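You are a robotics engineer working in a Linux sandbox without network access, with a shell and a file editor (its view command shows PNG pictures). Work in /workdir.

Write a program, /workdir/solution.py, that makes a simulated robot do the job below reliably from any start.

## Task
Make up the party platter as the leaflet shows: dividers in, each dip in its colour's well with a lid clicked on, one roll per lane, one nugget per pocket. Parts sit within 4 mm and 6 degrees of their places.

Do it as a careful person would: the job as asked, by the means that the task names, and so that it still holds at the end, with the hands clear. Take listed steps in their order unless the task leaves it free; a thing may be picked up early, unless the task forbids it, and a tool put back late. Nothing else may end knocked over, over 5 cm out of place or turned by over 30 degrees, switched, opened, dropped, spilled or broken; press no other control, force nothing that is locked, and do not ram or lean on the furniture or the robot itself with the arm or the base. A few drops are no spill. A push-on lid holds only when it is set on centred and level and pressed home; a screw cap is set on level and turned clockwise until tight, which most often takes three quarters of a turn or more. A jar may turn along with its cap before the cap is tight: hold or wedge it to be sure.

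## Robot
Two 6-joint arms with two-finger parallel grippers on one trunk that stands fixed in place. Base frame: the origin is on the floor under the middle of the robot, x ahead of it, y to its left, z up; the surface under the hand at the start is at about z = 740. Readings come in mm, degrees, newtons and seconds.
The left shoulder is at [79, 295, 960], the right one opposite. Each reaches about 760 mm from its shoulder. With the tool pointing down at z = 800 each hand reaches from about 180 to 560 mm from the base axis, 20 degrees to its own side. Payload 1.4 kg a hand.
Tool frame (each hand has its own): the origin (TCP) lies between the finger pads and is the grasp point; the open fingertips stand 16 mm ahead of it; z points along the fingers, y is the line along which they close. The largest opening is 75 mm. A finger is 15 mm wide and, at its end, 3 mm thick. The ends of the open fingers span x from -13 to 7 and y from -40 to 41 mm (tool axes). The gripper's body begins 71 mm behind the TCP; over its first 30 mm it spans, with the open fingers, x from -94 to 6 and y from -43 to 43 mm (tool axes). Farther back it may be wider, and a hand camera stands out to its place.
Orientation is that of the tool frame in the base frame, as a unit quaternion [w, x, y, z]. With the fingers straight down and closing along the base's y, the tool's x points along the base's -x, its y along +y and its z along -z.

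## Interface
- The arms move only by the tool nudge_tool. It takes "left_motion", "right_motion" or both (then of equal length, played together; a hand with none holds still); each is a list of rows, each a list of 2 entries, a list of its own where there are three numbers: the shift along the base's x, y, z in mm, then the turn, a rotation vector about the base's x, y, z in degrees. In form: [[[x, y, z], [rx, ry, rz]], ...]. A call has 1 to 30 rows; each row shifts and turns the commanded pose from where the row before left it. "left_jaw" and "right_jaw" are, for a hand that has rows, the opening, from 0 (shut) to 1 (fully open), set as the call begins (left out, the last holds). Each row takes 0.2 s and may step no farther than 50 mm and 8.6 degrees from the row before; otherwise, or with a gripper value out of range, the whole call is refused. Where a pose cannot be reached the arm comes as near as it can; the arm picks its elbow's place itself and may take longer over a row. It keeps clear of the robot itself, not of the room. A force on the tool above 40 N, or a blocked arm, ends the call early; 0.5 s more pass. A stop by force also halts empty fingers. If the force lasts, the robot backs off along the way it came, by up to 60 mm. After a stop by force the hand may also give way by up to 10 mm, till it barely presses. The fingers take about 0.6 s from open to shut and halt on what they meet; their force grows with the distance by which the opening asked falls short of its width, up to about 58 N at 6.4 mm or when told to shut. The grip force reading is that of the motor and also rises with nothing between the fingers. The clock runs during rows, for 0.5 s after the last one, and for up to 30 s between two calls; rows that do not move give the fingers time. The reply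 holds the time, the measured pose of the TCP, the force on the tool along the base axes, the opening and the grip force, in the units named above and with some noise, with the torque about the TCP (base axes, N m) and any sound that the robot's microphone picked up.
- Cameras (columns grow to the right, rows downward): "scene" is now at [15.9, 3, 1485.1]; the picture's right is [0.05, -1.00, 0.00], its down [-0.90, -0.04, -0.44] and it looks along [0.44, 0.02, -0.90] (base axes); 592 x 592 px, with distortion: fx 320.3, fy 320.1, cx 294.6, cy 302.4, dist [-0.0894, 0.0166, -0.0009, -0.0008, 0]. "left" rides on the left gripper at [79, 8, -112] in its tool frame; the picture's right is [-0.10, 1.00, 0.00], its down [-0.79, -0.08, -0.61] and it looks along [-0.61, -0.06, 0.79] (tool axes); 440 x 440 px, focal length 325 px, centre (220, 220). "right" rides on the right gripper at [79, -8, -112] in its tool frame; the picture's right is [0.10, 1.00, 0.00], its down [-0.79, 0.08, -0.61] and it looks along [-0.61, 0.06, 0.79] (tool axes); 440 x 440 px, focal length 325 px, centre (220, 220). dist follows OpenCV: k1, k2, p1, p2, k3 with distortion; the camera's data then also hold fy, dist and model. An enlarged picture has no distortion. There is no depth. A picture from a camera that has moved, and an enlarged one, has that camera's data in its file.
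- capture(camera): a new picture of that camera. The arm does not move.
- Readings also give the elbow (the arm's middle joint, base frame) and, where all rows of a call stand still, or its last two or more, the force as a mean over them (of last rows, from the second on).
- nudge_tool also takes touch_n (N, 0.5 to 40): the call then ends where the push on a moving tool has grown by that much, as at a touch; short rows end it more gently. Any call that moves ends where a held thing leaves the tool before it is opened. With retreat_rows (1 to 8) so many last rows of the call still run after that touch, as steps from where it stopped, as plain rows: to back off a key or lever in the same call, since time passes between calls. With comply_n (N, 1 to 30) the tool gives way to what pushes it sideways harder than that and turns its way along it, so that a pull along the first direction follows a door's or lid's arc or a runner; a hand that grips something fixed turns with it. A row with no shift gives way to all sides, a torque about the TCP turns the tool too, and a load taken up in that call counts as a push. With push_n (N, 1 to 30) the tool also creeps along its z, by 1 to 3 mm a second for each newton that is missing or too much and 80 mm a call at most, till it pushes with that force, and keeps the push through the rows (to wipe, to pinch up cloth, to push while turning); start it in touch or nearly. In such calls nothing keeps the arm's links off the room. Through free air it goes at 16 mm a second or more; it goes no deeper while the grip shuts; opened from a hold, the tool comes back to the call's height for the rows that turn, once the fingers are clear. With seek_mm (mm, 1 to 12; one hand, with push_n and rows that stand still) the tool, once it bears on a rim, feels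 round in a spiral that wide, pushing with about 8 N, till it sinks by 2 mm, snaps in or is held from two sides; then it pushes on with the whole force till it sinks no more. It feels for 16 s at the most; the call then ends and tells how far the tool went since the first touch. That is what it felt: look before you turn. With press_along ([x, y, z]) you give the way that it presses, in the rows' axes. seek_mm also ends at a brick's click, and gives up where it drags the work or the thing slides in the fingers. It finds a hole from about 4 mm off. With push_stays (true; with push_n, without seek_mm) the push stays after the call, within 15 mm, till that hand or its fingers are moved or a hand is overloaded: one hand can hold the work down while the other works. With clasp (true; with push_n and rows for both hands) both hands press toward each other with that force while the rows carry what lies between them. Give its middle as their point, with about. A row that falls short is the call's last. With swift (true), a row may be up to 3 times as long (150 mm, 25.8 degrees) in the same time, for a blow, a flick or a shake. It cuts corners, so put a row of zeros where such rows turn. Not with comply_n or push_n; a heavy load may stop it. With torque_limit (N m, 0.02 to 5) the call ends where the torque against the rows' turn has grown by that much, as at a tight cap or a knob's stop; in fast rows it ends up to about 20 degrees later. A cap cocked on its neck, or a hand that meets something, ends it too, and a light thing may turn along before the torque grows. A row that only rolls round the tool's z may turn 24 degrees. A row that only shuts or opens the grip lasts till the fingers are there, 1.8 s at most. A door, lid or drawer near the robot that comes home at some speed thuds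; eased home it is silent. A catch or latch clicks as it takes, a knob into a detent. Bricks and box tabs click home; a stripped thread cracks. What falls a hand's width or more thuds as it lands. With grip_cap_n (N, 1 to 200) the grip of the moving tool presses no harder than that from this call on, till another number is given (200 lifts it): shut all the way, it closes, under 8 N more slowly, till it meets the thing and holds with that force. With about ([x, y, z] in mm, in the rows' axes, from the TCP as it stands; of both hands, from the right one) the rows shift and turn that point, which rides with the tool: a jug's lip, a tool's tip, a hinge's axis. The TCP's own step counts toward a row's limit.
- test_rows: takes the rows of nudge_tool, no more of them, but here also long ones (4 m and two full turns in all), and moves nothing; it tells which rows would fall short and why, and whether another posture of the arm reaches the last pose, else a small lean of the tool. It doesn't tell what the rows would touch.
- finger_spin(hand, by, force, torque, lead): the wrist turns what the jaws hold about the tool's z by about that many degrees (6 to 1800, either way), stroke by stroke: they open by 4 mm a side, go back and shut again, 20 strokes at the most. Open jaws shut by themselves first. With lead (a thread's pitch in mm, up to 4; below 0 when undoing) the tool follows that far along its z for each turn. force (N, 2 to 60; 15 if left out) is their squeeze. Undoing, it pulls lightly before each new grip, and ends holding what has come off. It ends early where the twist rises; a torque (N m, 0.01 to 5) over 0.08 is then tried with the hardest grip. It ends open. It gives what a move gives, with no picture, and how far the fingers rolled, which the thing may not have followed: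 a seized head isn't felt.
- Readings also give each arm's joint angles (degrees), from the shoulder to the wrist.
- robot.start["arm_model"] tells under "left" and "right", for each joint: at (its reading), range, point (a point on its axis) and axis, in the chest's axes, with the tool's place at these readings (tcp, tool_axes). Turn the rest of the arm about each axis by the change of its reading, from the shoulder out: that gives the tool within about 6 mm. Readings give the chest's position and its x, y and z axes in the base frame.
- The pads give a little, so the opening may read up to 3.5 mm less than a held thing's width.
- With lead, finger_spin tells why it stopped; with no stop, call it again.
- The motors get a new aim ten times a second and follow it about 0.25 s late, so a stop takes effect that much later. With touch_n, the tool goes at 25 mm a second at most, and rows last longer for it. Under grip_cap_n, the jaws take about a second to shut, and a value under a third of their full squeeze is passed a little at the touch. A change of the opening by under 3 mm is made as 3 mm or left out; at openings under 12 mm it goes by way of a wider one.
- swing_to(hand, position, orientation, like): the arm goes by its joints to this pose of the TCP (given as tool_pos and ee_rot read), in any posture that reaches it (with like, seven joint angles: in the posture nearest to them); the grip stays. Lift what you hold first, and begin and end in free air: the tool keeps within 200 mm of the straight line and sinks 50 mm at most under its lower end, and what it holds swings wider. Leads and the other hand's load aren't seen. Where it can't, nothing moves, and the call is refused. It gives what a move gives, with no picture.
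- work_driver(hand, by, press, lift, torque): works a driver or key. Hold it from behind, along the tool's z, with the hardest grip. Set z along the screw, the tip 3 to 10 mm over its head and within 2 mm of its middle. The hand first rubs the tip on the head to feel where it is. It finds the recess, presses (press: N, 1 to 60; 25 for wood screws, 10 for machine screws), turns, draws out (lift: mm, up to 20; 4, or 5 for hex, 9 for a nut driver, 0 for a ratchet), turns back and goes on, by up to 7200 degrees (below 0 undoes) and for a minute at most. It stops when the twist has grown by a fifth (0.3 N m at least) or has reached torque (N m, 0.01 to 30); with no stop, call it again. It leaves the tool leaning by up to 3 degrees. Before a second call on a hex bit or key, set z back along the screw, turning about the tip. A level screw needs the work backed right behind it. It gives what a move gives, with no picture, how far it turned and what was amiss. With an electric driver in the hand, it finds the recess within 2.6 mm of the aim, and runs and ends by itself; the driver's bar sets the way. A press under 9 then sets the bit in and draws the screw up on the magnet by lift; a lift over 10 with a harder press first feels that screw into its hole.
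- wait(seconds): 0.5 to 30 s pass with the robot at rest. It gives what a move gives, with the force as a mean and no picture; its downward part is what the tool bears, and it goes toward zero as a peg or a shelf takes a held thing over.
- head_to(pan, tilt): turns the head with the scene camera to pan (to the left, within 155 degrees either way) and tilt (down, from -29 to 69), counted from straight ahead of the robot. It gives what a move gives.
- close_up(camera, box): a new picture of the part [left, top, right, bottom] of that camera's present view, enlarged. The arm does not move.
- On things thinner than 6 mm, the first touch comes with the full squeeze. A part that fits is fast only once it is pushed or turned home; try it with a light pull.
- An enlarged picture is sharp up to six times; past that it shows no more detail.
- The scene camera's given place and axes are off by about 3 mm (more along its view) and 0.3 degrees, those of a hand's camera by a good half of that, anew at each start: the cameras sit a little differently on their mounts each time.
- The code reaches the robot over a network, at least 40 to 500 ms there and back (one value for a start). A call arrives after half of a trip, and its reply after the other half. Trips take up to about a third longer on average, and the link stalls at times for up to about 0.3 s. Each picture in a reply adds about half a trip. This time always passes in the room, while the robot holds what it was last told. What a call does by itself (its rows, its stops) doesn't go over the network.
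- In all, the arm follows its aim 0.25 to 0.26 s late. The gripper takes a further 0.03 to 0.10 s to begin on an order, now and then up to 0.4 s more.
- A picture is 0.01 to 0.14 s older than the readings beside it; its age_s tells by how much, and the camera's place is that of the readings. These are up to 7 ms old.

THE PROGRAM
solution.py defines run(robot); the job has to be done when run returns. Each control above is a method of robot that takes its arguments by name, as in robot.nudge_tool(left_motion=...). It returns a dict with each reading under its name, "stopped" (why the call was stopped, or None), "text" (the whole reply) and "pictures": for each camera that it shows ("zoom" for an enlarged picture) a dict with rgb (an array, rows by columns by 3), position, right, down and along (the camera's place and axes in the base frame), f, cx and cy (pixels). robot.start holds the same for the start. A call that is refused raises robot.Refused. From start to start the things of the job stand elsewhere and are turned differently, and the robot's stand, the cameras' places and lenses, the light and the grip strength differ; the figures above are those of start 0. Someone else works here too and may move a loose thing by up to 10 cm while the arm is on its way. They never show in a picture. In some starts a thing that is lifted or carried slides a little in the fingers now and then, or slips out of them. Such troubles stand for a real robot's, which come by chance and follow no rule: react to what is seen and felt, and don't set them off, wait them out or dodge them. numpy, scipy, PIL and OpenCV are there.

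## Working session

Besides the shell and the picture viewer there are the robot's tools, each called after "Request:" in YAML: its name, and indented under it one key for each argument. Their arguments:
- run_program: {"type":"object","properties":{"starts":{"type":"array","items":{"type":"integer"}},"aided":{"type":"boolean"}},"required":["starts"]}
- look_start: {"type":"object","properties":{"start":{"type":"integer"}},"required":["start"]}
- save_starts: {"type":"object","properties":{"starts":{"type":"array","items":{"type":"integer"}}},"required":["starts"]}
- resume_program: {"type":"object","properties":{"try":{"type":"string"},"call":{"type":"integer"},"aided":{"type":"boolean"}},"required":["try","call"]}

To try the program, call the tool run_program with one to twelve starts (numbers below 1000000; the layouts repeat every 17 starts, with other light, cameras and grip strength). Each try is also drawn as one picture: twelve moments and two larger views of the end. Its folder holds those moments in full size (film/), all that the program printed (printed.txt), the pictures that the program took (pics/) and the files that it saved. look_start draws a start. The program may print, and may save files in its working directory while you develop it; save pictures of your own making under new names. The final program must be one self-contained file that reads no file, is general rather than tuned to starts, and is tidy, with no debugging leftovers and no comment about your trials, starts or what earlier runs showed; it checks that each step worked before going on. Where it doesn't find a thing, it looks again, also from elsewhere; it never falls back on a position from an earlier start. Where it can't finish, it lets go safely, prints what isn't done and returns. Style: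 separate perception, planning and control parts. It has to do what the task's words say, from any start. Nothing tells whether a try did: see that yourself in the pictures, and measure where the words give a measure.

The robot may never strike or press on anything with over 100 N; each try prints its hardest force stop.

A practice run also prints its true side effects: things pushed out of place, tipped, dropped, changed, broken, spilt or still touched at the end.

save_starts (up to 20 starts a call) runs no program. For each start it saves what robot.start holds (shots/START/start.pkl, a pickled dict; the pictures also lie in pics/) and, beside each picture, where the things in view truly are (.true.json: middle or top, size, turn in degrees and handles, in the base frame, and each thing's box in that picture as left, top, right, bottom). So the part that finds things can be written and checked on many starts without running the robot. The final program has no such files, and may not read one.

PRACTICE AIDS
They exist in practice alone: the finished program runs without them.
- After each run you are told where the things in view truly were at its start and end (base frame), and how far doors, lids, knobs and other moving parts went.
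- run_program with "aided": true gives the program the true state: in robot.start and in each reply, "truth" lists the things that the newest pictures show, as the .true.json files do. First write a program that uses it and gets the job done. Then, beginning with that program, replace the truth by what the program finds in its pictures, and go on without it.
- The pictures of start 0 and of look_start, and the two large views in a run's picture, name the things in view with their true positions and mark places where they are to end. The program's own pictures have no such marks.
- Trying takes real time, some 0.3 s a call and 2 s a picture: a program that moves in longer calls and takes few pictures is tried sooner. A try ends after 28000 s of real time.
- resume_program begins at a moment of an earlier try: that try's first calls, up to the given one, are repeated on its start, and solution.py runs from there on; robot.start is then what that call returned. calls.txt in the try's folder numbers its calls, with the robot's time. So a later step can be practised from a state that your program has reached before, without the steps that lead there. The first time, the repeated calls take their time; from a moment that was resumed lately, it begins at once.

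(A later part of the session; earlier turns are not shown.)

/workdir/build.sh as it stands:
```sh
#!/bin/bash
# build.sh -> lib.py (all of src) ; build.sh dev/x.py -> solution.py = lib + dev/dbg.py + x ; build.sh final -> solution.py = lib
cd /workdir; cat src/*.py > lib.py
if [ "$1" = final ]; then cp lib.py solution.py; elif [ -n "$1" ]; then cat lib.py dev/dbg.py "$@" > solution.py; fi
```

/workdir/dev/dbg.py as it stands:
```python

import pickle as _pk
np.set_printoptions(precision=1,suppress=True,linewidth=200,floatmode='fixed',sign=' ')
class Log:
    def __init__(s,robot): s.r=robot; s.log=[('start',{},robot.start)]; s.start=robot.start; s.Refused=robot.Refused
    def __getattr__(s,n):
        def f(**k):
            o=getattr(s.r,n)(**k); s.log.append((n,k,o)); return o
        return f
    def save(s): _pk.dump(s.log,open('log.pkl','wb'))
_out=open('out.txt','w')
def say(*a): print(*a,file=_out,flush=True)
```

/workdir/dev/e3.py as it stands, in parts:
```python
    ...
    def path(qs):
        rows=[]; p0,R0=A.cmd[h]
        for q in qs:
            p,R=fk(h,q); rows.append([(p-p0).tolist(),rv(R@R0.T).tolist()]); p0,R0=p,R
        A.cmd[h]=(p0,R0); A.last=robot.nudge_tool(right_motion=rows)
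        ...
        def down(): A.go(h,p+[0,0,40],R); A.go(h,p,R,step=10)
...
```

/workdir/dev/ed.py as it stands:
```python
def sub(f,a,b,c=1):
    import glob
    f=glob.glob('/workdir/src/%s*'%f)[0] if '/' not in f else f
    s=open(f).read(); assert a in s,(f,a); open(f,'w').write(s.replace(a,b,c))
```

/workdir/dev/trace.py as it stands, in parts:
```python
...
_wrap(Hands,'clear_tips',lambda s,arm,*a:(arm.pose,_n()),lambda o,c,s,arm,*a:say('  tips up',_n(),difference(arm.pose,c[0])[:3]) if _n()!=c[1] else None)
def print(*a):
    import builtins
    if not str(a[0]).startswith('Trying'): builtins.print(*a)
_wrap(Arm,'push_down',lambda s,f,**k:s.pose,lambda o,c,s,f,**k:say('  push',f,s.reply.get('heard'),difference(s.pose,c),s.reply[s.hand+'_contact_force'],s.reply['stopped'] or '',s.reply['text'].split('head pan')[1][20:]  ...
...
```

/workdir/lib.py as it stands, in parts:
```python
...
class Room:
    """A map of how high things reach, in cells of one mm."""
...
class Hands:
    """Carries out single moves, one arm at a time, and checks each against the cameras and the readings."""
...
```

Request:
run_program:
  starts: [7,8,1,3]
  aided: true

```text
start 7: the program crashed; ended at 78 s after 30 calls; force stops 0; side effects: none; picture: runs/022_start7/film.png
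truly, at the start (base frame, mm): party platter middle [463.0, -53.0, 755.0], turned -91.0 degrees; platter divider middle [445.0, -443.0, 767.0], turned -90.0 degrees; platter divider middle [445.0, -489.0, 767.0], turned -90.0 degrees; golden spring roll middle [293.0, 340.0, 760.0], turned -88.0 degrees; golden spring roll middle [351.0, 346.0, 760.0], turned -93.0 degrees; golden spring roll middle [409.0, 339.0, 760.0], turned -90.0 degrees; golden spring roll middle [467.0, 345.0, 760.0], turned -94.0 degrees; golden spring roll middle [539.0, 376.0, 760.0], turned 96.0 degrees; golden nugget middle [292.0, 209.0, 759.0], turned -86.0 degrees; golden nugget middle [350.0, 217.0, 759.0], turned -97.0 degrees; golden nugget middle [408.0, 208.0, 759.0], turned 91.0 degrees; golden nugget middle [468.0, 201.0, 759.0], turned 89.0 degrees; golden nugget middle [524.0, 207.0, 759.0], turned 85.0 degrees; golden nugget middle [598.0, 230.0, 759.0], turned 11.0 degrees; chilli dip cup middle [435.0, -289.0, 764.0], turned -90.0 degrees; mustard dip cup middle [613.0, -379.0, 764.0], turned 40.0 degrees
truly, at the end (base frame, mm): party platter middle [463.0, -53.0, 755.0], turned -91.0 degrees; platter divider middle [445.0, -443.0, 767.0], turned -90.0 degrees; platter divider middle [445.0, -489.0, 767.0], turned -90.0 degrees; golden spring roll middle [293.0, 340.0, 760.0], turned -88.0 degrees; golden spring roll middle [351.0, 346.0, 760.0], turned -93.0 degrees; golden spring roll middle [409.0, 339.0, 760.0], turned -90.0 degrees; golden spring roll middle [467.0, 345.0, 760.0], turned -94.0 degrees; golden spring roll middle [539.0, 376.0, 760.0], turned 96.0 degrees; golden spring roll middle [626.0, 333.0, 758.0], turned 151.0 degrees; golden nugget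 middle [292.0, 209.0, 759.0], turned -86.0 degrees; golden nugget middle [350.0, 217.0, 759.0], turned -97.0 degrees; golden nugget middle [408.0, 208.0, 759.0], turned 91.0 degrees; golden nugget middle [468.0, 201.0, 759.0], turned 89.0 degrees; golden nugget middle [524.0, 207.0, 759.0], turned 85.0 degrees; golden nugget middle [598.0, 230.0, 759.0], turned 11.0 degrees; chilli dip cup middle [435.0, -289.0, 764.0], turned -90.0 degrees
Traceback (most recent call last):
  File "solution.py", line 2221, in run
    try: _run(robot)
         ~~~~^^^^^^^
  File "solution.py", line 2134, in run
    job.work()
    ~~~~~~~~^^
  File "solution.py", line 2114, in work
    self.get_ready()
    ~~~~~~~~~~~~~~^^
  File "solution.py", line 2161, in g
    o=f(*a,**k)
  File "solution.py", line 2041, in get_ready
    self.search_closely(self.survey())
                        ~~~~~~~~~~~^^
  File "solution.py", line 2162, in g
    if after: after(o,c,*a,**k)
              ~~~~~^^^^^^^^^^^^
  File "solution.py", line 2200, in <lambda>
    _wrap(Job,'survey',None,lambda o,c,s:say(_n(),'survey',[len(s.table.parts_of(k)) for k,_ in LEAFLET_STEPS]))
                                         ~~~^^^^^^^^^^^^^^^^^^^^^^^^^^^^^^^^^^^^^^^^^^^^^^^^^^^^^^^^^^^^^^^^^^^
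  File "solution.py", line 2150, in say
    def say(*a): print(*a,file=_out,flush=True)
                 ~~~~~^^^^^^^^^^^^^^^^^^^^^^^^^
TypeError: print() got an unexpected keyword argument 'file'

During handling of the above exception, another exception occurred:

Traceback (most recent call last):
  File "solution.py", line 2222, in run
    except Exception: say(_tb.format_exc()); print('CRASH',_tb.format_exc()[-600:])
                      ~~~^^^^^^^^^^^^^^^^^^
  File "solution.py", line 2150, in say
    def say(*a): print(*a,file=_out,flush=True)
                 ~~~~~^^^^^^^^^^^^^^^^^^^^^^^^^
TypeError: print() got an unexpected keyword argument 'file'

During handling of the above exception, another exception occurred:

Traceback (most recent call last):
  File "solution.py", line 2224, in run
    T=_S['job'].table; say('real %.0f s'%(_t.time()-t0)); robot.save(); _pk.dump({'lag':_S['lag'],'views':_S.get('views'),'world':(T.boards,T.leaflet,T.clips,[p.hue for p in T.places])},open('dev.pkl','wb'))
                       ~~~^^^^^^^^^^^^^^^^^^^^^^^^^^^^^^
  File "solution.py", line 2150, in say
    def say(*a): print(*a,file=_out,flush=True)
                 ~~~~~^^^^^^^^^^^^^^^^^^^^^^^^^
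TypeError: print() got an unexpected keyword argument 'file'

start 8: the program crashed; ended at 71 s after 29 calls; force stops 0; side effects: none; picture: runs/022_start8/film.png
truly, at the start (base frame, mm): party platter middle [400.0, 34.0, 755.0], turned -90.0 degrees; platter divider middle [395.0, -343.0, 767.0], turned -90.0 degrees; platter divider middle [395.0, -389.0, 767.0], turned -90.0 degrees; golden spring roll middle [250.0, 401.0, 760.0], turned -87.0 degrees; golden spring roll middle [308.0, 407.0, 760.0], turned -92.0 degrees; golden spring roll middle [366.0, 401.0, 760.0], turned -89.0 degrees; golden spring roll middle [375.0, 492.0, 753.0], turned 0.0 degrees; golden spring roll middle [493.0, 469.0, 760.0], turned 85.0 degrees; golden nugget middle [250.0, 270.0, 759.0], turned -85.0 degrees; golden nugget middle [308.0, 278.0, 759.0], turned -96.0 degrees; golden nugget middle [366.0, 270.0, 759.0], turned 92.0 degrees; golden nugget middle [429.0, 381.0, 759.0], turned 159.0 degrees; golden nugget middle [633.0, 299.0, 751.0], turned -97.0 degrees; golden nugget middle [562.0, 306.0, 759.0], turned 83.0 degrees; chilli dip cup middle [385.0, -189.0, 764.0], turned -90.0 degrees; mustard dip cup middle [480.0, -189.0, 764.0], turned -90.0 degrees
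truly, at the end (base frame, mm): party platter middle [400.0, 34.0, 755.0], turned -90.0 degrees; platter divider middle [395.0, -343.0, 767.0], turned -90.0 degrees; platter divider middle [395.0, -389.0, 767.0], turned -90.0 degrees; golden spring roll middle [250.0, 401.0, 760.0], turned -87.0 degrees; golden spring roll middle [308.0, 407.0, 760.0], turned -92.0 degrees; golden spring roll middle [366.0, 401.0, 760.0], turned -89.0 degrees; golden spring roll middle [375.0, 492.0, 753.0], turned 0.0 degrees; golden spring roll middle [493.0, 469.0, 760.0], turned 85.0 degrees; golden spring roll middle [582.0, 425.0, 753.0], turned -90.0 degrees; golden nugget middle [250.0, 270.0, 759.0], turned -85.0 degrees; golden nugget middle [308.0, 278.0, 759.0], turned -96.0 degrees; golden nugget middle [366.0, 270.0, 759.0], turned 92.0 degrees; golden nugget middle [429.0, 381.0, 759.0], turned 159.0 degrees; golden nugget middle [633.0, 299.0, 751.0], turned -97.0 degrees; golden nugget middle [562.0, 306.0, 759.0], turned 83.0 degrees; chilli dip cup middle [385.0, -189.0, 764.0], turned -90.0 degrees
Traceback (most recent call last):
  File "solution.py", line 2221, in run
    try: _run(robot)
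         ~~~~^^^^^^^
  File "solution.py", line 2134, in run
    job.work()
    ~~~~~~~~^^
  File "solution.py", line 2114, in work
    self.get_ready()
    ~~~~~~~~~~~~~~^^
  File "solution.py", line 2161, in g
    o=f(*a,**k)
  File "solution.py", line 2041, in get_ready
    self.search_closely(self.survey())
                        ~~~~~~~~~~~^^
  File "solution.py", line 2162, in g
    if after: after(o,c,*a,**k)
              ~~~~~^^^^^^^^^^^^
  File "solution.py", line 2200, in <lambda>
    _wrap(Job,'survey',None,lambda o,c,s:say(_n(),'survey',[len(s.table.parts_of(k)) for k,_ in LEAFLET_STEPS]))
                                         ~~~^^^^^^^^^^^^^^^^^^^^^^^^^^^^^^^^^^^^^^^^^^^^^^^^^^^^^^^^^^^^^^^^^^^
  File "solution.py", line 2150, in say
    def say(*a): print(*a,file=_out,flush=True)
                 ~~~~~^^^^^^^^^^^^^^^^^^^^^^^^^
TypeError: print() got an unexpected keyword argument 'file'

During handling of the above exception, another exception occurred:

Traceback (most recent call last):
  File "solution.py", line 2222, in run
    except Exception: say(_tb.format_exc()); print('CRASH',_tb.format_exc()[-600:])
                      ~~~^^^^^^^^^^^^^^^^^^
  File "solution.py", line 2150, in say
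    def say(*a): print(*a,file=_out,flush=True)
                 ~~~~~^^^^^^^^^^^^^^^^^^^^^^^^^
TypeError: print() got an unexpected keyword argument 'file'

During handling of the above exception, another exception occurred:

Traceback (most recent call last):
  File "solution.py", line 2224, in run
    T=_S['job'].table; say('real %.0f s'%(_t.time()-t0)); robot.save(); _pk.dump({'lag':_S['lag'],'views':_S.get('views'),'world':(T.boards,T.leaflet,T.clips,[p.hue for p in T.places])},open('dev.pkl','wb'))
                       ~~~^^^^^^^^^^^^^^^^^^^^^^^^^^^^^^
  File "solution.py", line 2150, in say
    def say(*a): print(*a,file=_out,flush=True)
                 ~~~~~^^^^^^^^^^^^^^^^^^^^^^^^^
TypeError: print() got an unexpected keyword argument 'file'

start 1: the program crashed; ended at 77 s after 29 calls; force stops 0; side effects: none; picture: runs/022_start1/film.png
truly, at the start (base frame, mm): party platter middle [409.0, -13.0, 755.0], turned -90.0 degrees; platter divider middle [445.0, -393.0, 767.0], turned -90.0 degrees; platter divider middle [445.0, -439.0, 767.0], turned -90.0 degrees; golden spring roll middle [294.0, 422.0, 760.0], turned 90.0 degrees; golden spring roll middle [342.0, 377.0, 760.0], turned -91.0 degrees; golden spring roll middle [400.0, 372.0, 760.0], turned -88.0 degrees; golden spring roll middle [458.0, 380.0, 760.0], turned -92.0 degrees; golden spring roll middle [516.0, 375.0, 760.0], turned -87.0 degrees; golden spring roll middle [594.0, 432.0, 760.0], turned 0.0 degrees; golden nugget middle [287.0, 239.0, 759.0], turned -84.0 degrees; golden nugget middle [401.0, 244.0, 759.0], turned -124.0 degrees; golden nugget middle [461.0, 251.0, 759.0], turned -86.0 degrees; golden nugget middle [548.0, 245.0, 759.0],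 turned 143.0 degrees; golden nugget middle [753.0, 226.0, 751.0], turned 60.0 degrees; chilli dip cup middle [477.0, -246.0, 764.0], turned -152.0 degrees; mustard dip cup middle [563.0, -241.0, 764.0], turned 57.0 degrees
truly, at the end (base frame, mm): party platter middle [409.0, -13.0, 755.0], turned -90.0 degrees; platter divider middle [445.0, -393.0, 767.0], turned -90.0 degrees; platter divider middle [445.0, -439.0, 767.0], turned -90.0 degrees; golden spring roll middle [294.0, 422.0, 760.0], turned 90.0 degrees; golden spring roll middle [342.0, 377.0, 760.0], turned -91.0 degrees; golden spring roll middle [400.0, 372.0, 760.0], turned -88.0 degrees; golden spring roll middle [458.0, 380.0, 760.0], turned -92.0 degrees; golden spring roll middle [516.0, 375.0, 760.0], turned -87.0 degrees; golden spring roll middle [594.0, 432.0, 760.0], turned 0.0 degrees; golden nugget middle [287.0, 239.0, 759.0], turned -84.0 degrees; golden nugget middle [401.0, 244.0, 759.0], turned -124.0 degrees; golden nugget middle [584.0, 375.0, 759.0], turned 2.0 degrees; golden nugget middle [461.0, 251.0, 759.0], turned -86.0 degrees; golden nugget middle [548.0, 245.0, 759.0], turned 143.0 degrees; golden nugget middle [753.0, 226.0, 751.0], turned 60.0 degrees; chilli dip cup middle [477.0, -246.0, 764.0], turned -152.0 degrees
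Traceback (most recent call last):
  File "solution.py", line 2221, in run
    try: _run(robot)
         ~~~~^^^^^^^
  File "solution.py", line 2134, in run
    job.work()
    ~~~~~~~~^^
  File "solution.py", line 2114, in work
    self.get_ready()
    ~~~~~~~~~~~~~~^^
  File "solution.py", line 2161, in g
    o=f(*a,**k)
  File "solution.py", line 2041, in get_ready
    self.search_closely(self.survey())
                        ~~~~~~~~~~~^^
  File "solution.py", line 2162, in g
    if after: after(o,c,*a,**k)
              ~~~~~^^^^^^^^^^^^
  File "solution.py", line 2200, in <lambda>
    _wrap(Job,'survey',None,lambda o,c,s:say(_n(),'survey',[len(s.table.parts_of(k)) for k,_ in LEAFLET_STEPS]))
                                         ~~~^^^^^^^^^^^^^^^^^^^^^^^^^^^^^^^^^^^^^^^^^^^^^^^^^^^^^^^^^^^^^^^^^^^
  File "solution.py", line 2150, in say
    def say(*a): print(*a,file=_out,flush=True)
                 ~~~~~^^^^^^^^^^^^^^^^^^^^^^^^^
TypeError: print() got an unexpected keyword argument 'file'

During handling of the above exception, another exception occurred:

Traceback (most recent call last):
  File "solution.py", line 2222, in run
    except Exception: say(_tb.format_exc()); print('CRASH',_tb.format_exc()[-600:])
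                      ~~~^^^^^^^^^^^^^^^^^^
  File "solution.py", line 2150, in say
    def say(*a): print(*a,file=_out,flush=True)
                 ~~~~~^^^^^^^^^^^^^^^^^^^^^^^^^
TypeError: print() got an unexpected keyword argument 'file'

During handling of the above exception, another exception occurred:

Traceback (most recent call last):
  File "solution.py", line 2224, in run
    T=_S['job'].table; say('real %.0f s'%(_t.time()-t0)); robot.save(); _pk.dump({'lag':_S['lag'],'views':_S.get('views'),'world':(T.boards,T.leaflet,T.clips,[p.hue for p in T.places])},open('dev.pkl','wb'))
                       ~~~^^^^^^^^^^^^^^^^^^^^^^^^^^^^^^
  File "solution.py", line 2150, in say
    def say(*a): print(*a,file=_out,flush=True)
                 ~~~~~^^^^^^^^^^^^^^^^^^^^^^^^^
TypeError: print() got an unexpected keyword argument 'file'

start 3: the program crashed; ended at 78 s after 31 calls; force stops 0; side effects: none; picture: runs/022_start3/film.png
truly, at the start (base frame, mm): party platter middle [365.0, -75.0, 755.0], turned -91.0 degrees; platter divider middle [327.0, -462.0, 767.0], turned -91.0 degrees; platter divider middle [326.0, -508.0, 767.0], turned -91.0 degrees; golden spring roll middle [200.0, 301.0, 760.0], turned -87.0 degrees; golden spring roll middle [258.0, 307.0, 760.0], turned -92.0 degrees; golden spring roll middle [316.0, 301.0, 760.0], turned -89.0 degrees; golden spring roll middle [374.0, 307.0, 760.0], turned -93.0 degrees; golden spring roll middle [432.0, 301.0, 760.0], turned -88.0 degrees; golden spring roll middle [490.0, 307.0, 760.0], turned -91.0 degrees; golden nugget middle [200.0, 170.0, 759.0], turned -85.0 degrees; golden nugget middle [258.0, 178.0, 759.0], turned -96.0 degrees; golden nugget middle [316.0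, 170.0, 759.0], turned 92.0 degrees; golden nugget middle [388.0, 147.0, 759.0], turned -63.0 degrees; golden nugget middle [617.0, 183.0, 751.0], turned 11.0 degrees; golden nugget middle [479.0, 198.0, 759.0], turned 156.0 degrees; chilli dip cup middle [353.0, -317.0, 764.0], turned -93.0 degrees
truly, at the end (base frame, mm): party platter middle [365.0, -75.0, 755.0], turned -91.0 degrees; platter divider middle [327.0, -462.0, 767.0], turned -91.0 degrees; platter divider middle [326.0, -508.0, 767.0], turned -91.0 degrees; golden spring roll middle [200.0, 301.0, 760.0], turned -87.0 degrees; golden spring roll middle [258.0, 307.0, 760.0], turned -92.0 degrees; golden spring roll middle [316.0, 301.0, 760.0], turned -89.0 degrees; golden spring roll middle [374.0, 307.0, 760.0], turned -93.0 degrees; golden spring roll middle [432.0, 301.0, 760.0], turned -88.0 degrees; golden spring roll middle [490.0, 307.0, 760.0], turned -91.0 degrees; golden nugget middle [200.0, 170.0, 759.0], turned -85.0 degrees; golden nugget middle [258.0, 178.0, 759.0], turned -96.0 degrees; golden nugget middle [316.0, 170.0, 759.0], turned 92.0 degrees; golden nugget middle [388.0, 147.0, 759.0], turned -63.0 degrees; golden nugget middle [617.0, 183.0, 751.0], turned 11.0 degrees; golden nugget middle [479.0, 198.0, 759.0], turned 156.0 degrees; chilli dip cup middle [353.0, -317.0, 764.0], turned -93.0 degrees
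Traceback (most recent call last):
  File "solution.py", line 2221, in run
    try: _run(robot)
         ~~~~^^^^^^^
  File "solution.py", line 2134, in run
    job.work()
    ~~~~~~~~^^
  File "solution.py", line 2114, in work
    self.get_ready()
    ~~~~~~~~~~~~~~^^
  File "solution.py", line 2161, in g
    o=f(*a,**k)
  File "solution.py", line 2041, in get_ready
    self.search_closely(self.survey())
                        ~~~~~~~~~~~^^
  File "solution.py", line 2162, in g
    if after: after(o,c,*a,**k)
              ~~~~~^^^^^^^^^^^^
  File "solution.py", line 2200, in <lambda>
    _wrap(Job,'survey',None,lambda o,c,s:say(_n(),'survey',[len(s.table.parts_of(k)) for k,_ in LEAFLET_STEPS]))
                                         ~~~^^^^^^^^^^^^^^^^^^^^^^^^^^^^^^^^^^^^^^^^^^^^^^^^^^^^^^^^^^^^^^^^^^^
  File "solution.py", line 2150, in say
    def say(*a): print(*a,file=_out,flush=True)
                 ~~~~~^^^^^^^^^^^^^^^^^^^^^^^^^
TypeError: print() got an unexpected keyword argument 'file'

During handling of the above exception, another exception occurred:

Traceback (most recent call last):
  File "solution.py", line 2222, in run
    except Exception: say(_tb.format_exc()); print('CRASH',_tb.format_exc()[-600:])
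                      ~~~^^^^^^^^^^^^^^^^^^
  File "solution.py", line 2150, in say
    def say(*a): print(*a,file=_out,flush=True)
                 ~~~~~^^^^^^^^^^^^^^^^^^^^^^^^^
TypeError: print() got an unexpected keyword argument 'file'

During handling of the above exception, another exception occurred:

Traceback (most recent call last):
  File "solution.py", line 2224, in run
    T=_S['job'].table; say('real %.0f s'%(_t.time()-t0)); robot.save(); _pk.dump({'lag':_S['lag'],'views':_S.get('views'),'world':(T.boards,T.leaflet,T.clips,[p.hue for p in T.places])},open('dev.pkl','wb'))
                       ~~~^^^^^^^^^^^^^^^^^^^^^^^^^^^^^^
  File "solution.py", line 2150, in say
    def say(*a): print(*a,file=_out,flush=True)
                 ~~~~~^^^^^^^^^^^^^^^^^^^^^^^^^
TypeError: print() got an unexpected keyword argument 'file'
```

```bash
cd /workdir && python3 - <<'E'
import sys; sys.path[:0]=['dev']
from ed import *
sub('dev/trace.py',"def print(*a):","def print(*a,**k):")
sub('dev/trace.py',"builtins.print(*a)","builtins.print(*a,**k)")
E
./build.sh dev/trace.py; python3 -c "import solution; solution.say('x'); solution.print('Trying x'); solution.print('ok')"
```

```text
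ok
```

Request:
run_program:
  starts: [7]
  aided: true

```text
start 7: the program ran to its end; ended at 2284 s after 1003 calls; force stops 0; side effects: none; picture: runs/023_start7/film.png
truly, at the start (base frame, mm): party platter middle [463.0, -53.0, 755.0], turned -91.0 degrees; platter divider middle [445.0, -443.0, 767.0], turned -90.0 degrees; platter divider middle [445.0, -489.0, 767.0], turned -90.0 degrees; golden spring roll middle [293.0, 340.0, 760.0], turned -88.0 degrees; golden spring roll middle [351.0, 346.0, 760.0], turned -93.0 degrees; golden spring roll middle [409.0, 339.0, 760.0], turned -90.0 degrees; golden spring roll middle [467.0, 345.0, 760.0], turned -94.0 degrees; golden spring roll middle [539.0, 376.0, 760.0], turned 96.0 degrees; golden nugget middle [292.0, 209.0, 759.0], turned -86.0 degrees; golden nugget middle [350.0, 217.0, 759.0], turned -97.0 degrees; golden nugget middle [408.0, 208.0, 759.0], turned 91.0 degrees; golden nugget middle [468.0, 201.0, 759.0], turned 89.0 degrees; golden nugget middle [524.0, 207.0, 759.0], turned 85.0 degrees; golden nugget middle [598.0, 230.0, 759.0], turned 11.0 degrees; chilli dip cup middle [435.0, -289.0, 764.0], turned -90.0 degrees; mustard dip cup middle [613.0, -379.0, 764.0], turned 40.0 degrees
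truly, at the end (base frame, mm): party platter middle [462.0, -52.0, 755.0], turned -91.0 degrees; platter divider middle [461.0, -95.0, 765.0], turned -91.0 degrees; platter divider middle [462.0, -10.0, 765.0], turned -91.0 degrees; golden spring roll middle [445.0, 52.0, 758.0], turned -90.0 degrees; golden spring roll middle [562.0, 52.0, 758.0], turned -92.0 degrees; golden spring roll middle [484.0, 51.0, 758.0], turned -91.0 degrees; golden spring roll middle [523.0, 53.0, 758.0], turned -91.0 degrees; golden spring roll middle [406.0, 55.0, 758.0], turned 89.0 degrees; golden spring roll middle [364.0, 54.0, 758.0], turned 88.0 degrees; golden nugget middle [538.0, -190.0, 757.0], turned -180.0 degrees; golden nugget middle [460.0, -188.0, 757.0], turned -178.0 degrees; golden nugget middle [382.0, -186.0, 757.0], turned -2.0 degrees; golden nugget middle [537.0, -131.0, 757.0], turned 1.0 degrees; golden nugget middle [461.0, -130.0, 757.0], turned -2.0 degrees; golden nugget middle [381.0, -130.0, 757.0], turned -2.0 degrees; chilli dip cup middle [384.0, -51.0, 762.0], turned -91.0 degrees
The platter is made up.
```

```bash
cd /workdir; cat > dev/s.sh <<'E'
#!/bin/bash
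# short view of a run's trace: moves and anything unusual
grep -v "^  seen\|^  shut\|^  push 12\|^  held\|^  down.*] $\|look" runs/$1*/out.txt | sed 's/ERR.*//' | cut -c1-${2:-150} | awk '/MOVE/{printf "\n%s",$0; next} /^  put/{printf " => %s %s", $(NF-1), $NF; next} /push.*snap/{printf " snap"; next} {printf "\n%s",$0}'; echo
E
chmod +x dev/s.sh; dev/s.sh 023_start7; head -22 runs/023_start7/out.txt | cut -c1-170
```

```text
#30 survey [2, 3, 3, 6, 6]
ready [2, 3, 3, 6, 6] platter [464.6 -53.0  -1.0] offsets [-0.5  2.2 -3.1] [ 4.1  0.8  0.1]
#30 t76 MOVE r divider(449,-487)->(465,-10) c0.5 y0 t15 l0 a-2 g4/19/14 => 0.5 0.1]
#65 t153 MOVE r divider(449,-441)->(463,-95) c0.5 y0 t15 l0 a-2 g4/19/14 => 0.7 0.3]
#99 t228 MOVE r dip(343,-289)->(541,-55) c0.7 y-90 t-15 l0 a0 g51/66/60 => 1.4 3.1]
#125 t294 MOVE r dip(612,-376)->(463,-53) c2.2 y0 t35 l0 a0 g51/66/60 => 0.9 2.1]
#150 t354 MOVE r dip(434,-289)->(384,-52) c0.0 y0 t0 l0 a0 g51/66/60 => 1.1 0.8]
#174 t407 MOVE r lid(400,-376)->(540,-55) c1.2 y-90 t-15 l0 a0 g57/72/62 => 1.7 1.4] snap
#208 t488 MOVE r lid(304,-371)->(462,-53) c0.1 y45 t5 l0 a0 g57/72/66
  tips up #219 [-0.7 -0.2  1.1] => 1.9 0.9] snap
#246 t575 MOVE r lid(534,-375)->(384,-51) c0.2 y75 t0 l0 a0 g56/72/66 => 1.8 1.2] snap
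#282 t661 MOVE l roll(349,343)->(563,50) c3.5 y0 t-20 l-6 a4 g28/43/33
  tips up #306 [-0.4  0.5  1.1] => 0.7 0.5]
#309 t729 MOVE l roll(464,343)->(523,50) c2.3 y0 t-10 l0 a2 g28/43/33 => 1.1 1.5]
#335 t784 MOVE l roll(408,339)->(483,51) c1.8 y180 t10 l0 a2 g28/43/33 => 4.0 1.5]
#360 t843 MOVE l roll(484,48)->(482,51) c3.4 y180 t10 l6 a2 g28/37/37 => 3.0 2.3]
#386 t895 MOVE l roll(482,49)->(482,52) c3.7 y180 t10 l6 a2 g28/37/33 => 2.6 1.7]
#410 t942 MOVE l roll(291,338)->(442,52) c1.0 y180 t0 l0 a0 g28/43/33
  tips up #433 [-0.9 -0.1  1.7] => 3.8 3.7]
#436 t1001 MOVE l roll(442,49)->(442,52) c2.1 y180 t10 l0 a2 g28/37/33 => 3.6 3.5]
#460 t1048 MOVE l roll(443,49)->(443,53) c2.8 y180 t0 l0 a15 g28/37/33 => 3.4 2.4]
#486 t1099 MOVE l roll(536,376)->(403,53) c1.0 y180 t0 l0 a0 g28/43/37
  sight #501 left False (24, 25) [ 0.0  0.0  0.0] => 2.7 3.4]
#512 t1156 MOVE l roll(625,334)->(375,300)* c6.7 y180 t40 l6 a7 g28/43/37 => -2.3 -0.1]
#539 t1219 MOVE l roll(372,297)->(364,54) c1.4 y180 t0 l0 a0 g28/43/33
  sight #553 left False (8, 43) [ 0.0  0.0  0.0]
  tips up #564 [ 0.1 -0.1  2.8] => 2.7 3.0]
#567 t630 MOVE r nugget(292,208)->(537,-189) c3.3 y180 t30 l0 a0 g35/51/45 => 4.9 1.7]
#592 t1342 MOVE r nugget(542,-189)->(537,-190) c2.3 y180 t10 l0 a0 g35/45/45 => 1.3 0.4]
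#617 t1393 MOVE r nugget(345,214)->(459,-189) c4.2 y180 t30 l0 a0 g35/51/45
  tips up #640 [-0.4 -0.4  2.4] => 3.5 1.4]
#643 t1452 MOVE r nugget(463,-190)->(459,-189) c1.7 y180 t0 l0 a0 g35/45/45 => 1.9 2.3]
#667 t1501 MOVE r nugget(402,206)->(381,-188) c5.2 y0 t42 l0 a0 g35/51/45 => 3.7 1.4]
#691 t1572 MOVE r nugget(385,-188)->(381,-188) c1.7 y0 t0 l0 a0 g35/45/45 => 3.0 2.7]
#715 t1621 MOVE r nugget(384,-188)->(381,-188) c1.7 y0 t0 l0 a0 g35/45/45 => 2.2 1.8]
#739 t1287 MOVE l nugget(462,198)->(300,225)* c5.9 y0 t0 l0 a0 g35/51/45 => -0.5 -0.0]
#764 t1688 MOVE r nugget(300,224)->(538,-132) c3.9 y0 t30 l0 a0 g35/51/41 => 3.3 4.9]
#789 t1808 MOVE r nugget(541,-132)->(537,-132) c2.9 y0 t10 l0 a0 g35/45/45
  tips up #813 [ 0.8  0.1  3.6] => 1.4 4.5]
#816 t1864 MOVE r nugget(538,-134)->(538,-132) c3.3 y0 t10 l0 a0 g35/45/45 => 2.1 6.1]
#841 t1915 MOVE r nugget(540,-132)->(538,-132) c3.9 y0 t10 l0 a0 g35/45/45 => 1.2 1.3]
#865 t1750 MOVE l nugget(522,206)->(300,225)* c5.9 y0 t0 l0 a0 g35/51/45 => -0.1 0.0]
#893 t1976 MOVE r nugget(300,224)->(460,-130) c3.9 y0 t30 l0 a0 g35/51/41
  tips up #916 [ 1.6  0.7  1.8] => 4.7 5.5]
#919 t2100 MOVE r nugget(464,-130)->(460,-131) c1.7 y0 t0 l0 a0 g35/45/45 => 1.7 3.3]
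#943 t2044 MOVE l nugget(596,229)->(381,-129) c3.2 y0 t30 l0 a0 g35/51/41 => 1.0 3.9]
#972 survey [2, 3, 3, 6, 6]
#972 t2219 MOVE l roll(401,52)->(403,54) c3.5 y180 t0 l0 a0 g28/33/33
  tips up #984 [ 0.7 -0.9  2.7] => 1.7 1.9]
#1003 survey [2, 3, 3, 6, 6]
END #1003 t 2283.1 [('d', 1.4, 0.2), ('d', 1.3, 0.2), ('d', 1.4, 3.1), ('d', 0.9, 2.1), ('d', 1.1, 0.8), ('l', 1.9, 0.1), ('l', 1.1, 0.2), ('l', 0.6, 
platter [460.9 -52.8  -0.9]
real 1131 s
#30 survey [2, 3, 3, 6, 6]
ready [2, 3, 3, 6, 6] platter [464.6 -53.0  -1.0] offsets [-0.5  2.2 -3.1] [ 4.1  0.8  0.1]
#30 t76 MOVE r divider(449,-487)->(465,-10) c0.5 y0 t15 l0 a-2 g4/19/14
  seen #32 [-2.4 -1.3  0.1 -0.3 -1.9  1.5] (32, 32) ERR [ 2.1 -0.2 -0.0] yaw 1 tilt 0
  down #40 8 miss [-1.0  0.3  0.1 -0.1 -0.0 -0.3] 
  shut 3.1 53.6
  held #48 [ 0.9 -0.2  0.1 -0.3 -0.0  0.1] ('divider', 27, 32) platter (192, 192) ERR [ 1.9 -0.7 -2.5] yaw -0 tilt 0
  down #60 12 miss [ 0.5 -0.4  1.0 -0.1  0.1 -0.1] 
  put #65 (56, 60) [ 0.5 -0.2 -2.2] [ 0.5  0.1] ERR [ 2.2 -0.3 -2.2] yaw -0 tilt 0
#65 t153 MOVE r divider(449,-441)->(463,-95) c0.5 y0 t15 l0 a-2 g4/19/14
  seen #69 [-2.2 -2.8  0.1 -0.3 -2.1  1.2] (32, 32) ERR [ 1.8 -1.4 -0.0] yaw 0 tilt 0
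  down #77 8 miss [ 1.2 -0.0 -0.1 -0.1 -0.1  0.1] 
  shut 3.1 57.7
  held #85 [-0.4 -0.2  1.2 -0.2  0.2  0.2] ('divider', 23, 33) platter (284, 287) ERR [ 2.5 -0.2 -3.1] yaw 0 tilt 0
  down #94 9 miss [ 0.7  0.2 -0.2 -0.1 -0.2 -0.0] 
  put #99 (61, 66) [ 0.7 -0.2 -2.2] [ 0.7  0.3] ERR [ 2.0 -1.4 -2.2] yaw -0 tilt 0
#99 t228 MOVE r dip(343,-289)->(541,-55) c0.7 y-90 t-15 l0 a0 g51/66/60
  seen #103 [-4.0 -0.6 -0.6  0.2 -0.1 -0.0] (52, 60) 
  down #110 7 miss [-0.6  0.7 -0.8  0.1  0.0  0.1] 
  shut 49.9 9.4
  held #115 [ 0.3 -0.3 -0.8  0.7  0.7  0.3] ('dip', 44, 50) platter (158, 168) 
  down #122 7 miss [-0.5  0.8  0.7  0.1 -0.1  0.1] 
```

View /workdir/runs/023_start7/film.png

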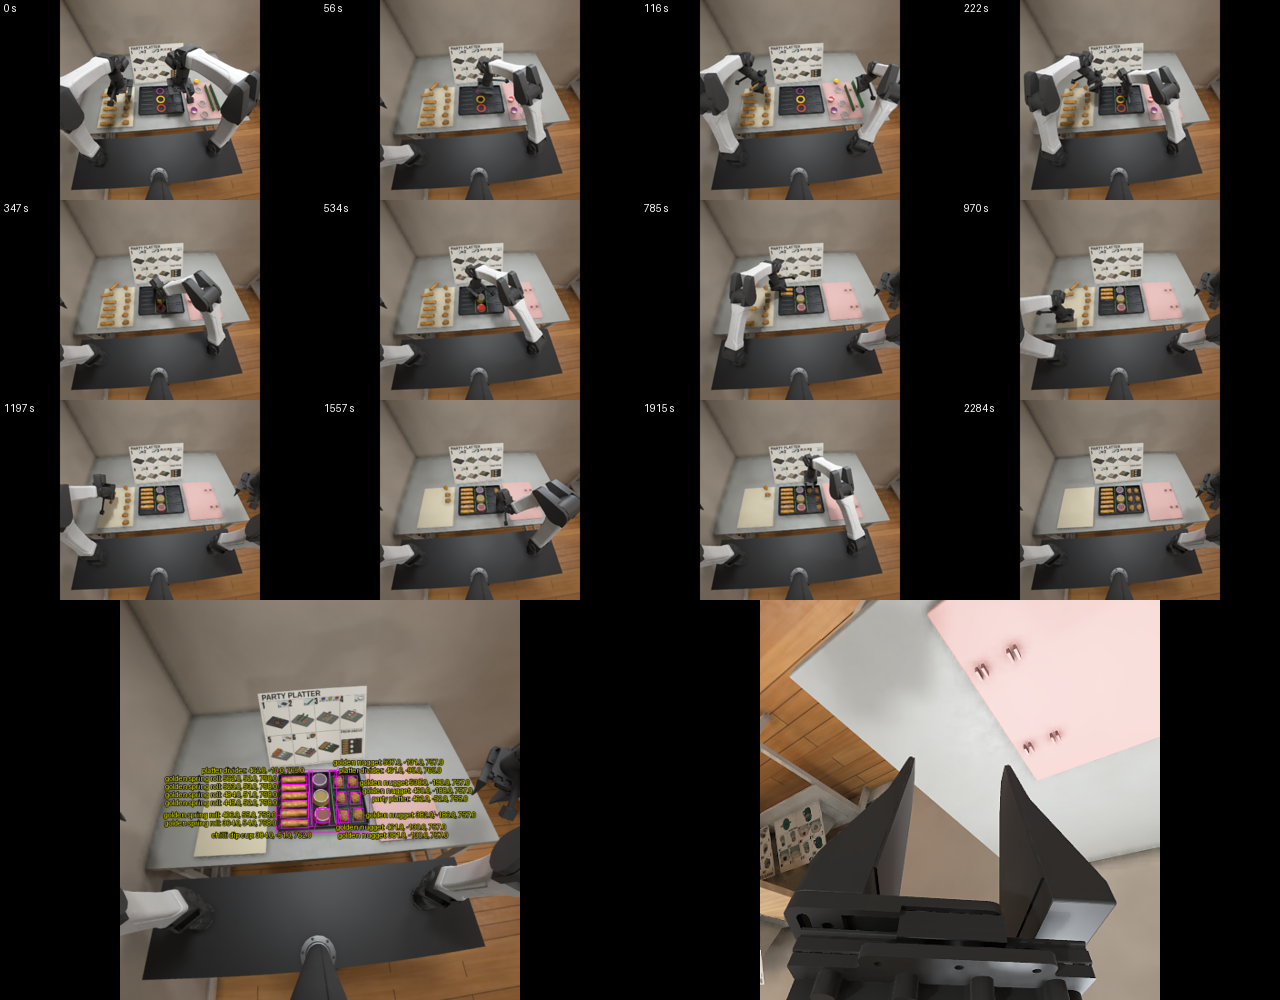

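```bash
cd /workdir && ls -l --time-style=full-iso runs/022_*/film.png runs/017_*/film.png runs/017_*/solution.py | awk '{print $7,$9}'; sed -n '/^#335/,/^#436/p;/^#567/,/^#643/p;/^#764/,/^#865/p' runs/023_start7/out.txt | cut -c1-150 | grep -v "shut"
```

```text
00:00:00.000000000 runs/017_start7/film.png
15:41:53.447153930 runs/017_start7/solution.py
00:00:00.000000000 runs/017_start8/film.png
15:41:53.435206311 runs/017_start8/solution.py
00:00:00.000000000 runs/022_start1/film.png
00:00:00.000000000 runs/022_start3/film.png
00:00:00.000000000 runs/022_start7/film.png
00:00:00.000000000 runs/022_start8/film.png
#335 t784 MOVE l roll(408,339)->(483,51) c1.8 y180 t10 l0 a2 g28/43/33
  seen #338 [-0.5  1.3 -0.0  1.0 -0.0 -0.5] (121, 121) ERR [-0.8  1.4 -0.6] yaw 0 tilt 0
  down #346 8 miss [ 0.8  0.4  0.9 -0.0  0.0  0.1] 
  held #350 [ 0.3  0.7 -0.2  0.1 -0.3  0.6] ('roll', 54, 58) platter (73, 74) ERR [-0.2  1.4 -1.0] yaw -0 tilt 1
  down #357 7 miss [ 1.8 -1.0  0.3 -0.2 -0.2 -0.1] 
  put #360 (119, 120) [ 1.5 -3.8 -0.2] [ 4.0  1.5] ERR [-0.8 -0.8 -0.7] yaw -0 tilt 0
#360 t843 MOVE l roll(484,48)->(482,51) c3.4 y180 t10 l6 a2 g28/37/37
  seen #362 [-0.4 -0.5 -0.0  0.0 -0.2  0.1] (118, 121) ERR [-1.2 -1.3 -0.7] yaw -0 tilt 0
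  down #370 7 miss [-1.3  0.7 -0.3 -0.0  0.0  0.1] 
  held #374 [ 3.2  0.8  0.5  0.1  0.0 -0.3] ('roll', 53, 56) platter (73, 74) ERR [-1.1  1.7 -1.2] yaw 0 tilt 2
  down #383 9 miss [-0.1  0.3 -0.3  0.1  0.0  0.1] 
  put #386 (114, 119) [ 0.2 -3.0 -0.2] [ 3.0  2.3] ERR [-1.3 -1.8 -0.7] yaw -0 tilt 0
#386 t895 MOVE l roll(482,49)->(482,52) c3.7 y180 t10 l6 a2 g28/37/33
  seen #388 [-0.1 -0.2 -0.0 -0.2  1.1 -0.0] (121, 122) ERR [-1.4 -2.1 -0.7] yaw -0 tilt 0
  down #396 8 miss [ 0.2 -0.4 -0.2 -0.1 -0.2 -0.0] 
  held #400 [ 3.2  0.7  0.5  0.0  0.0 -0.9] ('roll', 54, 57) platter (75, 80) ERR [-0.3  1.7 -0.1] yaw 1 tilt 3
  down #407 7 miss [ 0.2  0.2 -0.2  0.1 -0.2  0.1] 
  put #410 (118, 121) [ 0.6 -2.6 -0.2] [ 2.6  1.7] ERR [-1.0 -1.4 -0.7] yaw -0 tilt 0
#410 t942 MOVE l roll(291,338)->(442,52) c1.0 y180 t0 l0 a0 g28/43/33
  seen #412 [ 0.9  3.7 -0.0  0.4  0.0 -0.2] (123, 124) ERR [-0.9  2.6 -0.6] yaw 0 tilt 0
  down #420 8 miss [ 0.2  0.2 -0.5 -0.3 -0.2  0.1] 
  held #425 [-0.6  0.5 -0.5  0.2 -0.1  0.5] ('roll', 58, 61) platter (39, 41) ERR [-1.7  0.4  0.5] yaw -1 tilt 2
  down #432 7 miss [ 0.3 -0.5 -0.6 -0.0 -0.0 -0.2] 
  tips up #433 [-0.9 -0.1  1.7]
  put #436 (112, 121) [-0.6 -3.7 -0.4] [ 3.8  3.7] ERR [-0.7 -1.8 -0.9] yaw 0 tilt 2
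#436 t1001 MOVE l roll(442,49)->(442,52) c2.1 y180 t10 l0 a2 g28/37/33
#567 t630 MOVE r nugget(292,208)->(537,-189) c3.3 y180 t30 l0 a0 g35/51/45
  seen #571 [-4.6 -1.4 -0.0 -0.4  0.2  0.8] (65, 65) ERR [-4.4 -2.2 -0.0] yaw 1 tilt 0
  down #578 7 miss [ 0.2  1.3  1.2  0.4  0.1  0.2] 
  held #582 [ 1.9  1.3  0.9  0.9 -1.4  0.6] ('nugget', 25, 27) platter (52, 53) ERR [-2.5 -0.1  0.4] yaw 0 tilt 1
  down #589 7 miss [ 1.8 -1.0  0.5  0.1 -0.5  0.2] 
  put #592 (59, 65) [ 4.9  0.5  0.2] [ 4.9  1.7] ERR [ 1.0  0.0  0.2] yaw 2 tilt 0
#592 t1342 MOVE r nugget(542,-189)->(537,-190) c2.3 y180 t10 l0 a0 g35/45/45
  seen #594 [ 0.3  0.1 -0.0 -0.7  1.6 -1.9] (63, 68) ERR [ 1.3  0.1  0.1] yaw -0 tilt 0
  down #603 8 miss [-1.2 -0.5  1.1 -0.0 -0.0 -0.1] 
  held #607 [ 0.5 -0.3  0.6 -3.3  2.1  0.9] ('nugget', 44, 49) platter (66, 66) ERR [-0.5 -1.5  0.5] yaw -1 tilt 1
  down #614 7 miss [ 0.2 -0.8 -1.5 -0.1 -0.3 -0.0] 
  put #617 (63, 68) [ 1.2  0.4  0.2] [ 1.3  0.4] ERR [ 1.0 -0.2  0.2] yaw -1 tilt 0
#617 t1393 MOVE r nugget(345,214)->(459,-189) c4.2 y180 t30 l0 a0 g35/51/45
  seen #619 [-0.4  1.0  0.0 -0.2  0.2  1.2] (65, 65) ERR [-5.2 -2.0 -0.0] yaw 1 tilt 0
  down #627 8 miss [-0.2  0.0 -0.2  0.1 -0.0 -0.3] 
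  held #631 [-0.1  1.2 -0.1 -0.2 -0.0  0.0] ('nugget', 13, 15) platter (81, 83) ERR [-2.2 -0.8  0.9] yaw -0 tilt 0
  down #638 7 miss [-0.4 -0.5 -0.7 -0.1  0.2  0.1] 
  tips up #640 [-0.4 -0.4  2.4]
  put #643 (57, 65) [ 3.5 -0.6  0.2] [ 3.5  1.4] ERR [ 1.1 -1.2  0.2] yaw 0 tilt 0
#643 t1452 MOVE r nugget(463,-190)->(459,-189) c1.7 y180 t0 l0 a0 g35/45/45
#764 t1688 MOVE r nugget(300,224)->(538,-132) c3.9 y0 t30 l0 a0 g35/51/41
  seen #768 [-2.9 -2.0  0.0  0.4 -0.1 -1.0] (60, 64) ERR [-4.4 -2.5  0.0] yaw -0 tilt 0
  down #775 7 miss [ 0.1 -0.2  1.1  0.1  0.1 -0.1] 
  held #779 [ 2.5 -0.2  0.7  0.5 -0.8 -0.2] ('nugget', 21, 22) platter (60, 62) ERR [-2.8 -2.3 -0.0] yaw -1 tilt 1
  down #786 7 miss [ 0.2 -0.2  0.7 -0.1 -0.1 -0.1] 
  put #789 (55, 64) [ 3.3  0.4  0.2] [ 3.3  4.9] ERR [ 0.2 -1.6  0.2] yaw -5 tilt 0
#789 t1808 MOVE r nugget(541,-132)->(537,-132) c2.9 y0 t10 l0 a0 g35/45/45
  seen #791 [-0.2  0.8 -0.1 -1.1  1.1  6.2] (50, 66) ERR [ 0.1 -0.8  0.1] yaw 1 tilt 0
  down #800 8 miss [-0.2 -0.8 -0.6 -0.0  0.1 -0.0] 
  held #804 [ 0.8  0.2  0.6 -0.2  1.0 -0.3] ('nugget', 36, 42) platter (87, 88) ERR [-0.6 -1.7 -1.1] yaw 1 tilt 1
  down #812 8 miss [-1.9 -0.9 -3.0 -0.0  0.3  0.1] 
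  tips up #813 [ 0.8  0.1  3.6]
  put #816 (61, 66) [-0.1 -1.4  0.2] [ 1.4  4.5] ERR [ 1.2 -1.2  0.2] yaw -3 tilt 0
#816 t1864 MOVE r nugget(538,-134)->(538,-132) c3.3 y0 t10 l0 a0 g35/45/45
  seen #818 [ 0.3 -0.1  0.0 -0.3  0.1  0.1] (60, 67) ERR [ 1.5 -1.2  0.2] yaw -3 tilt 0
  down #826 8 miss [ 1.0  0.2  0.7 -0.1 -0.1  0.0] 
  held #830 [ 2.0 -1.8  0.6 -0.3  2.7 -3.9] ('nugget', 33, 43) platter (83, 86) ERR [-0.9 -0.0  0.0] yaw 2 tilt 3
  down #838 8 miss [-0.2  0.3 -0.1 -0.0  0.1  0.1] 
  put #841 (53, 66) [ 2.1  0.1  0.1] [ 2.1  6.1] ERR [ 0.4 -0.1  0.1] yaw -4 tilt 0
#841 t1915 MOVE r nugget(540,-132)->(538,-132) c3.9 y0 t10 l0 a0 g35/45/45
  seen #843 [ 0.0 -0.0 -0.0 -0.1 -0.0 -0.1] (60, 67) ERR [ 0.4 -0.1  0.1] yaw -4 tilt 0
  down #851 8 miss [-1.7 -0.2 -0.6 -0.1  0.3  0.2] 
  held #855 [ 0.2 -1.7  0.8  1.9 -3.1 -2.9] ('nugget', 39, 44) platter (86, 87) ERR [-0.6  0.4 -0.6] yaw -1 tilt 1
  down #862 7 miss [ 0.1 -0.9  0.7 -0.0 -0.1  0.0] 
  put #865 (61, 67) [ 0.3  1.2  0.1] [ 1.2  1.3] ERR [ 1.9  0.2  0.1] yaw -3 tilt 0
#865 t1750 MOVE l nugget(522,206)->(300,225)* c5.9 y0 t0 l0 a0 g35/51/45
```

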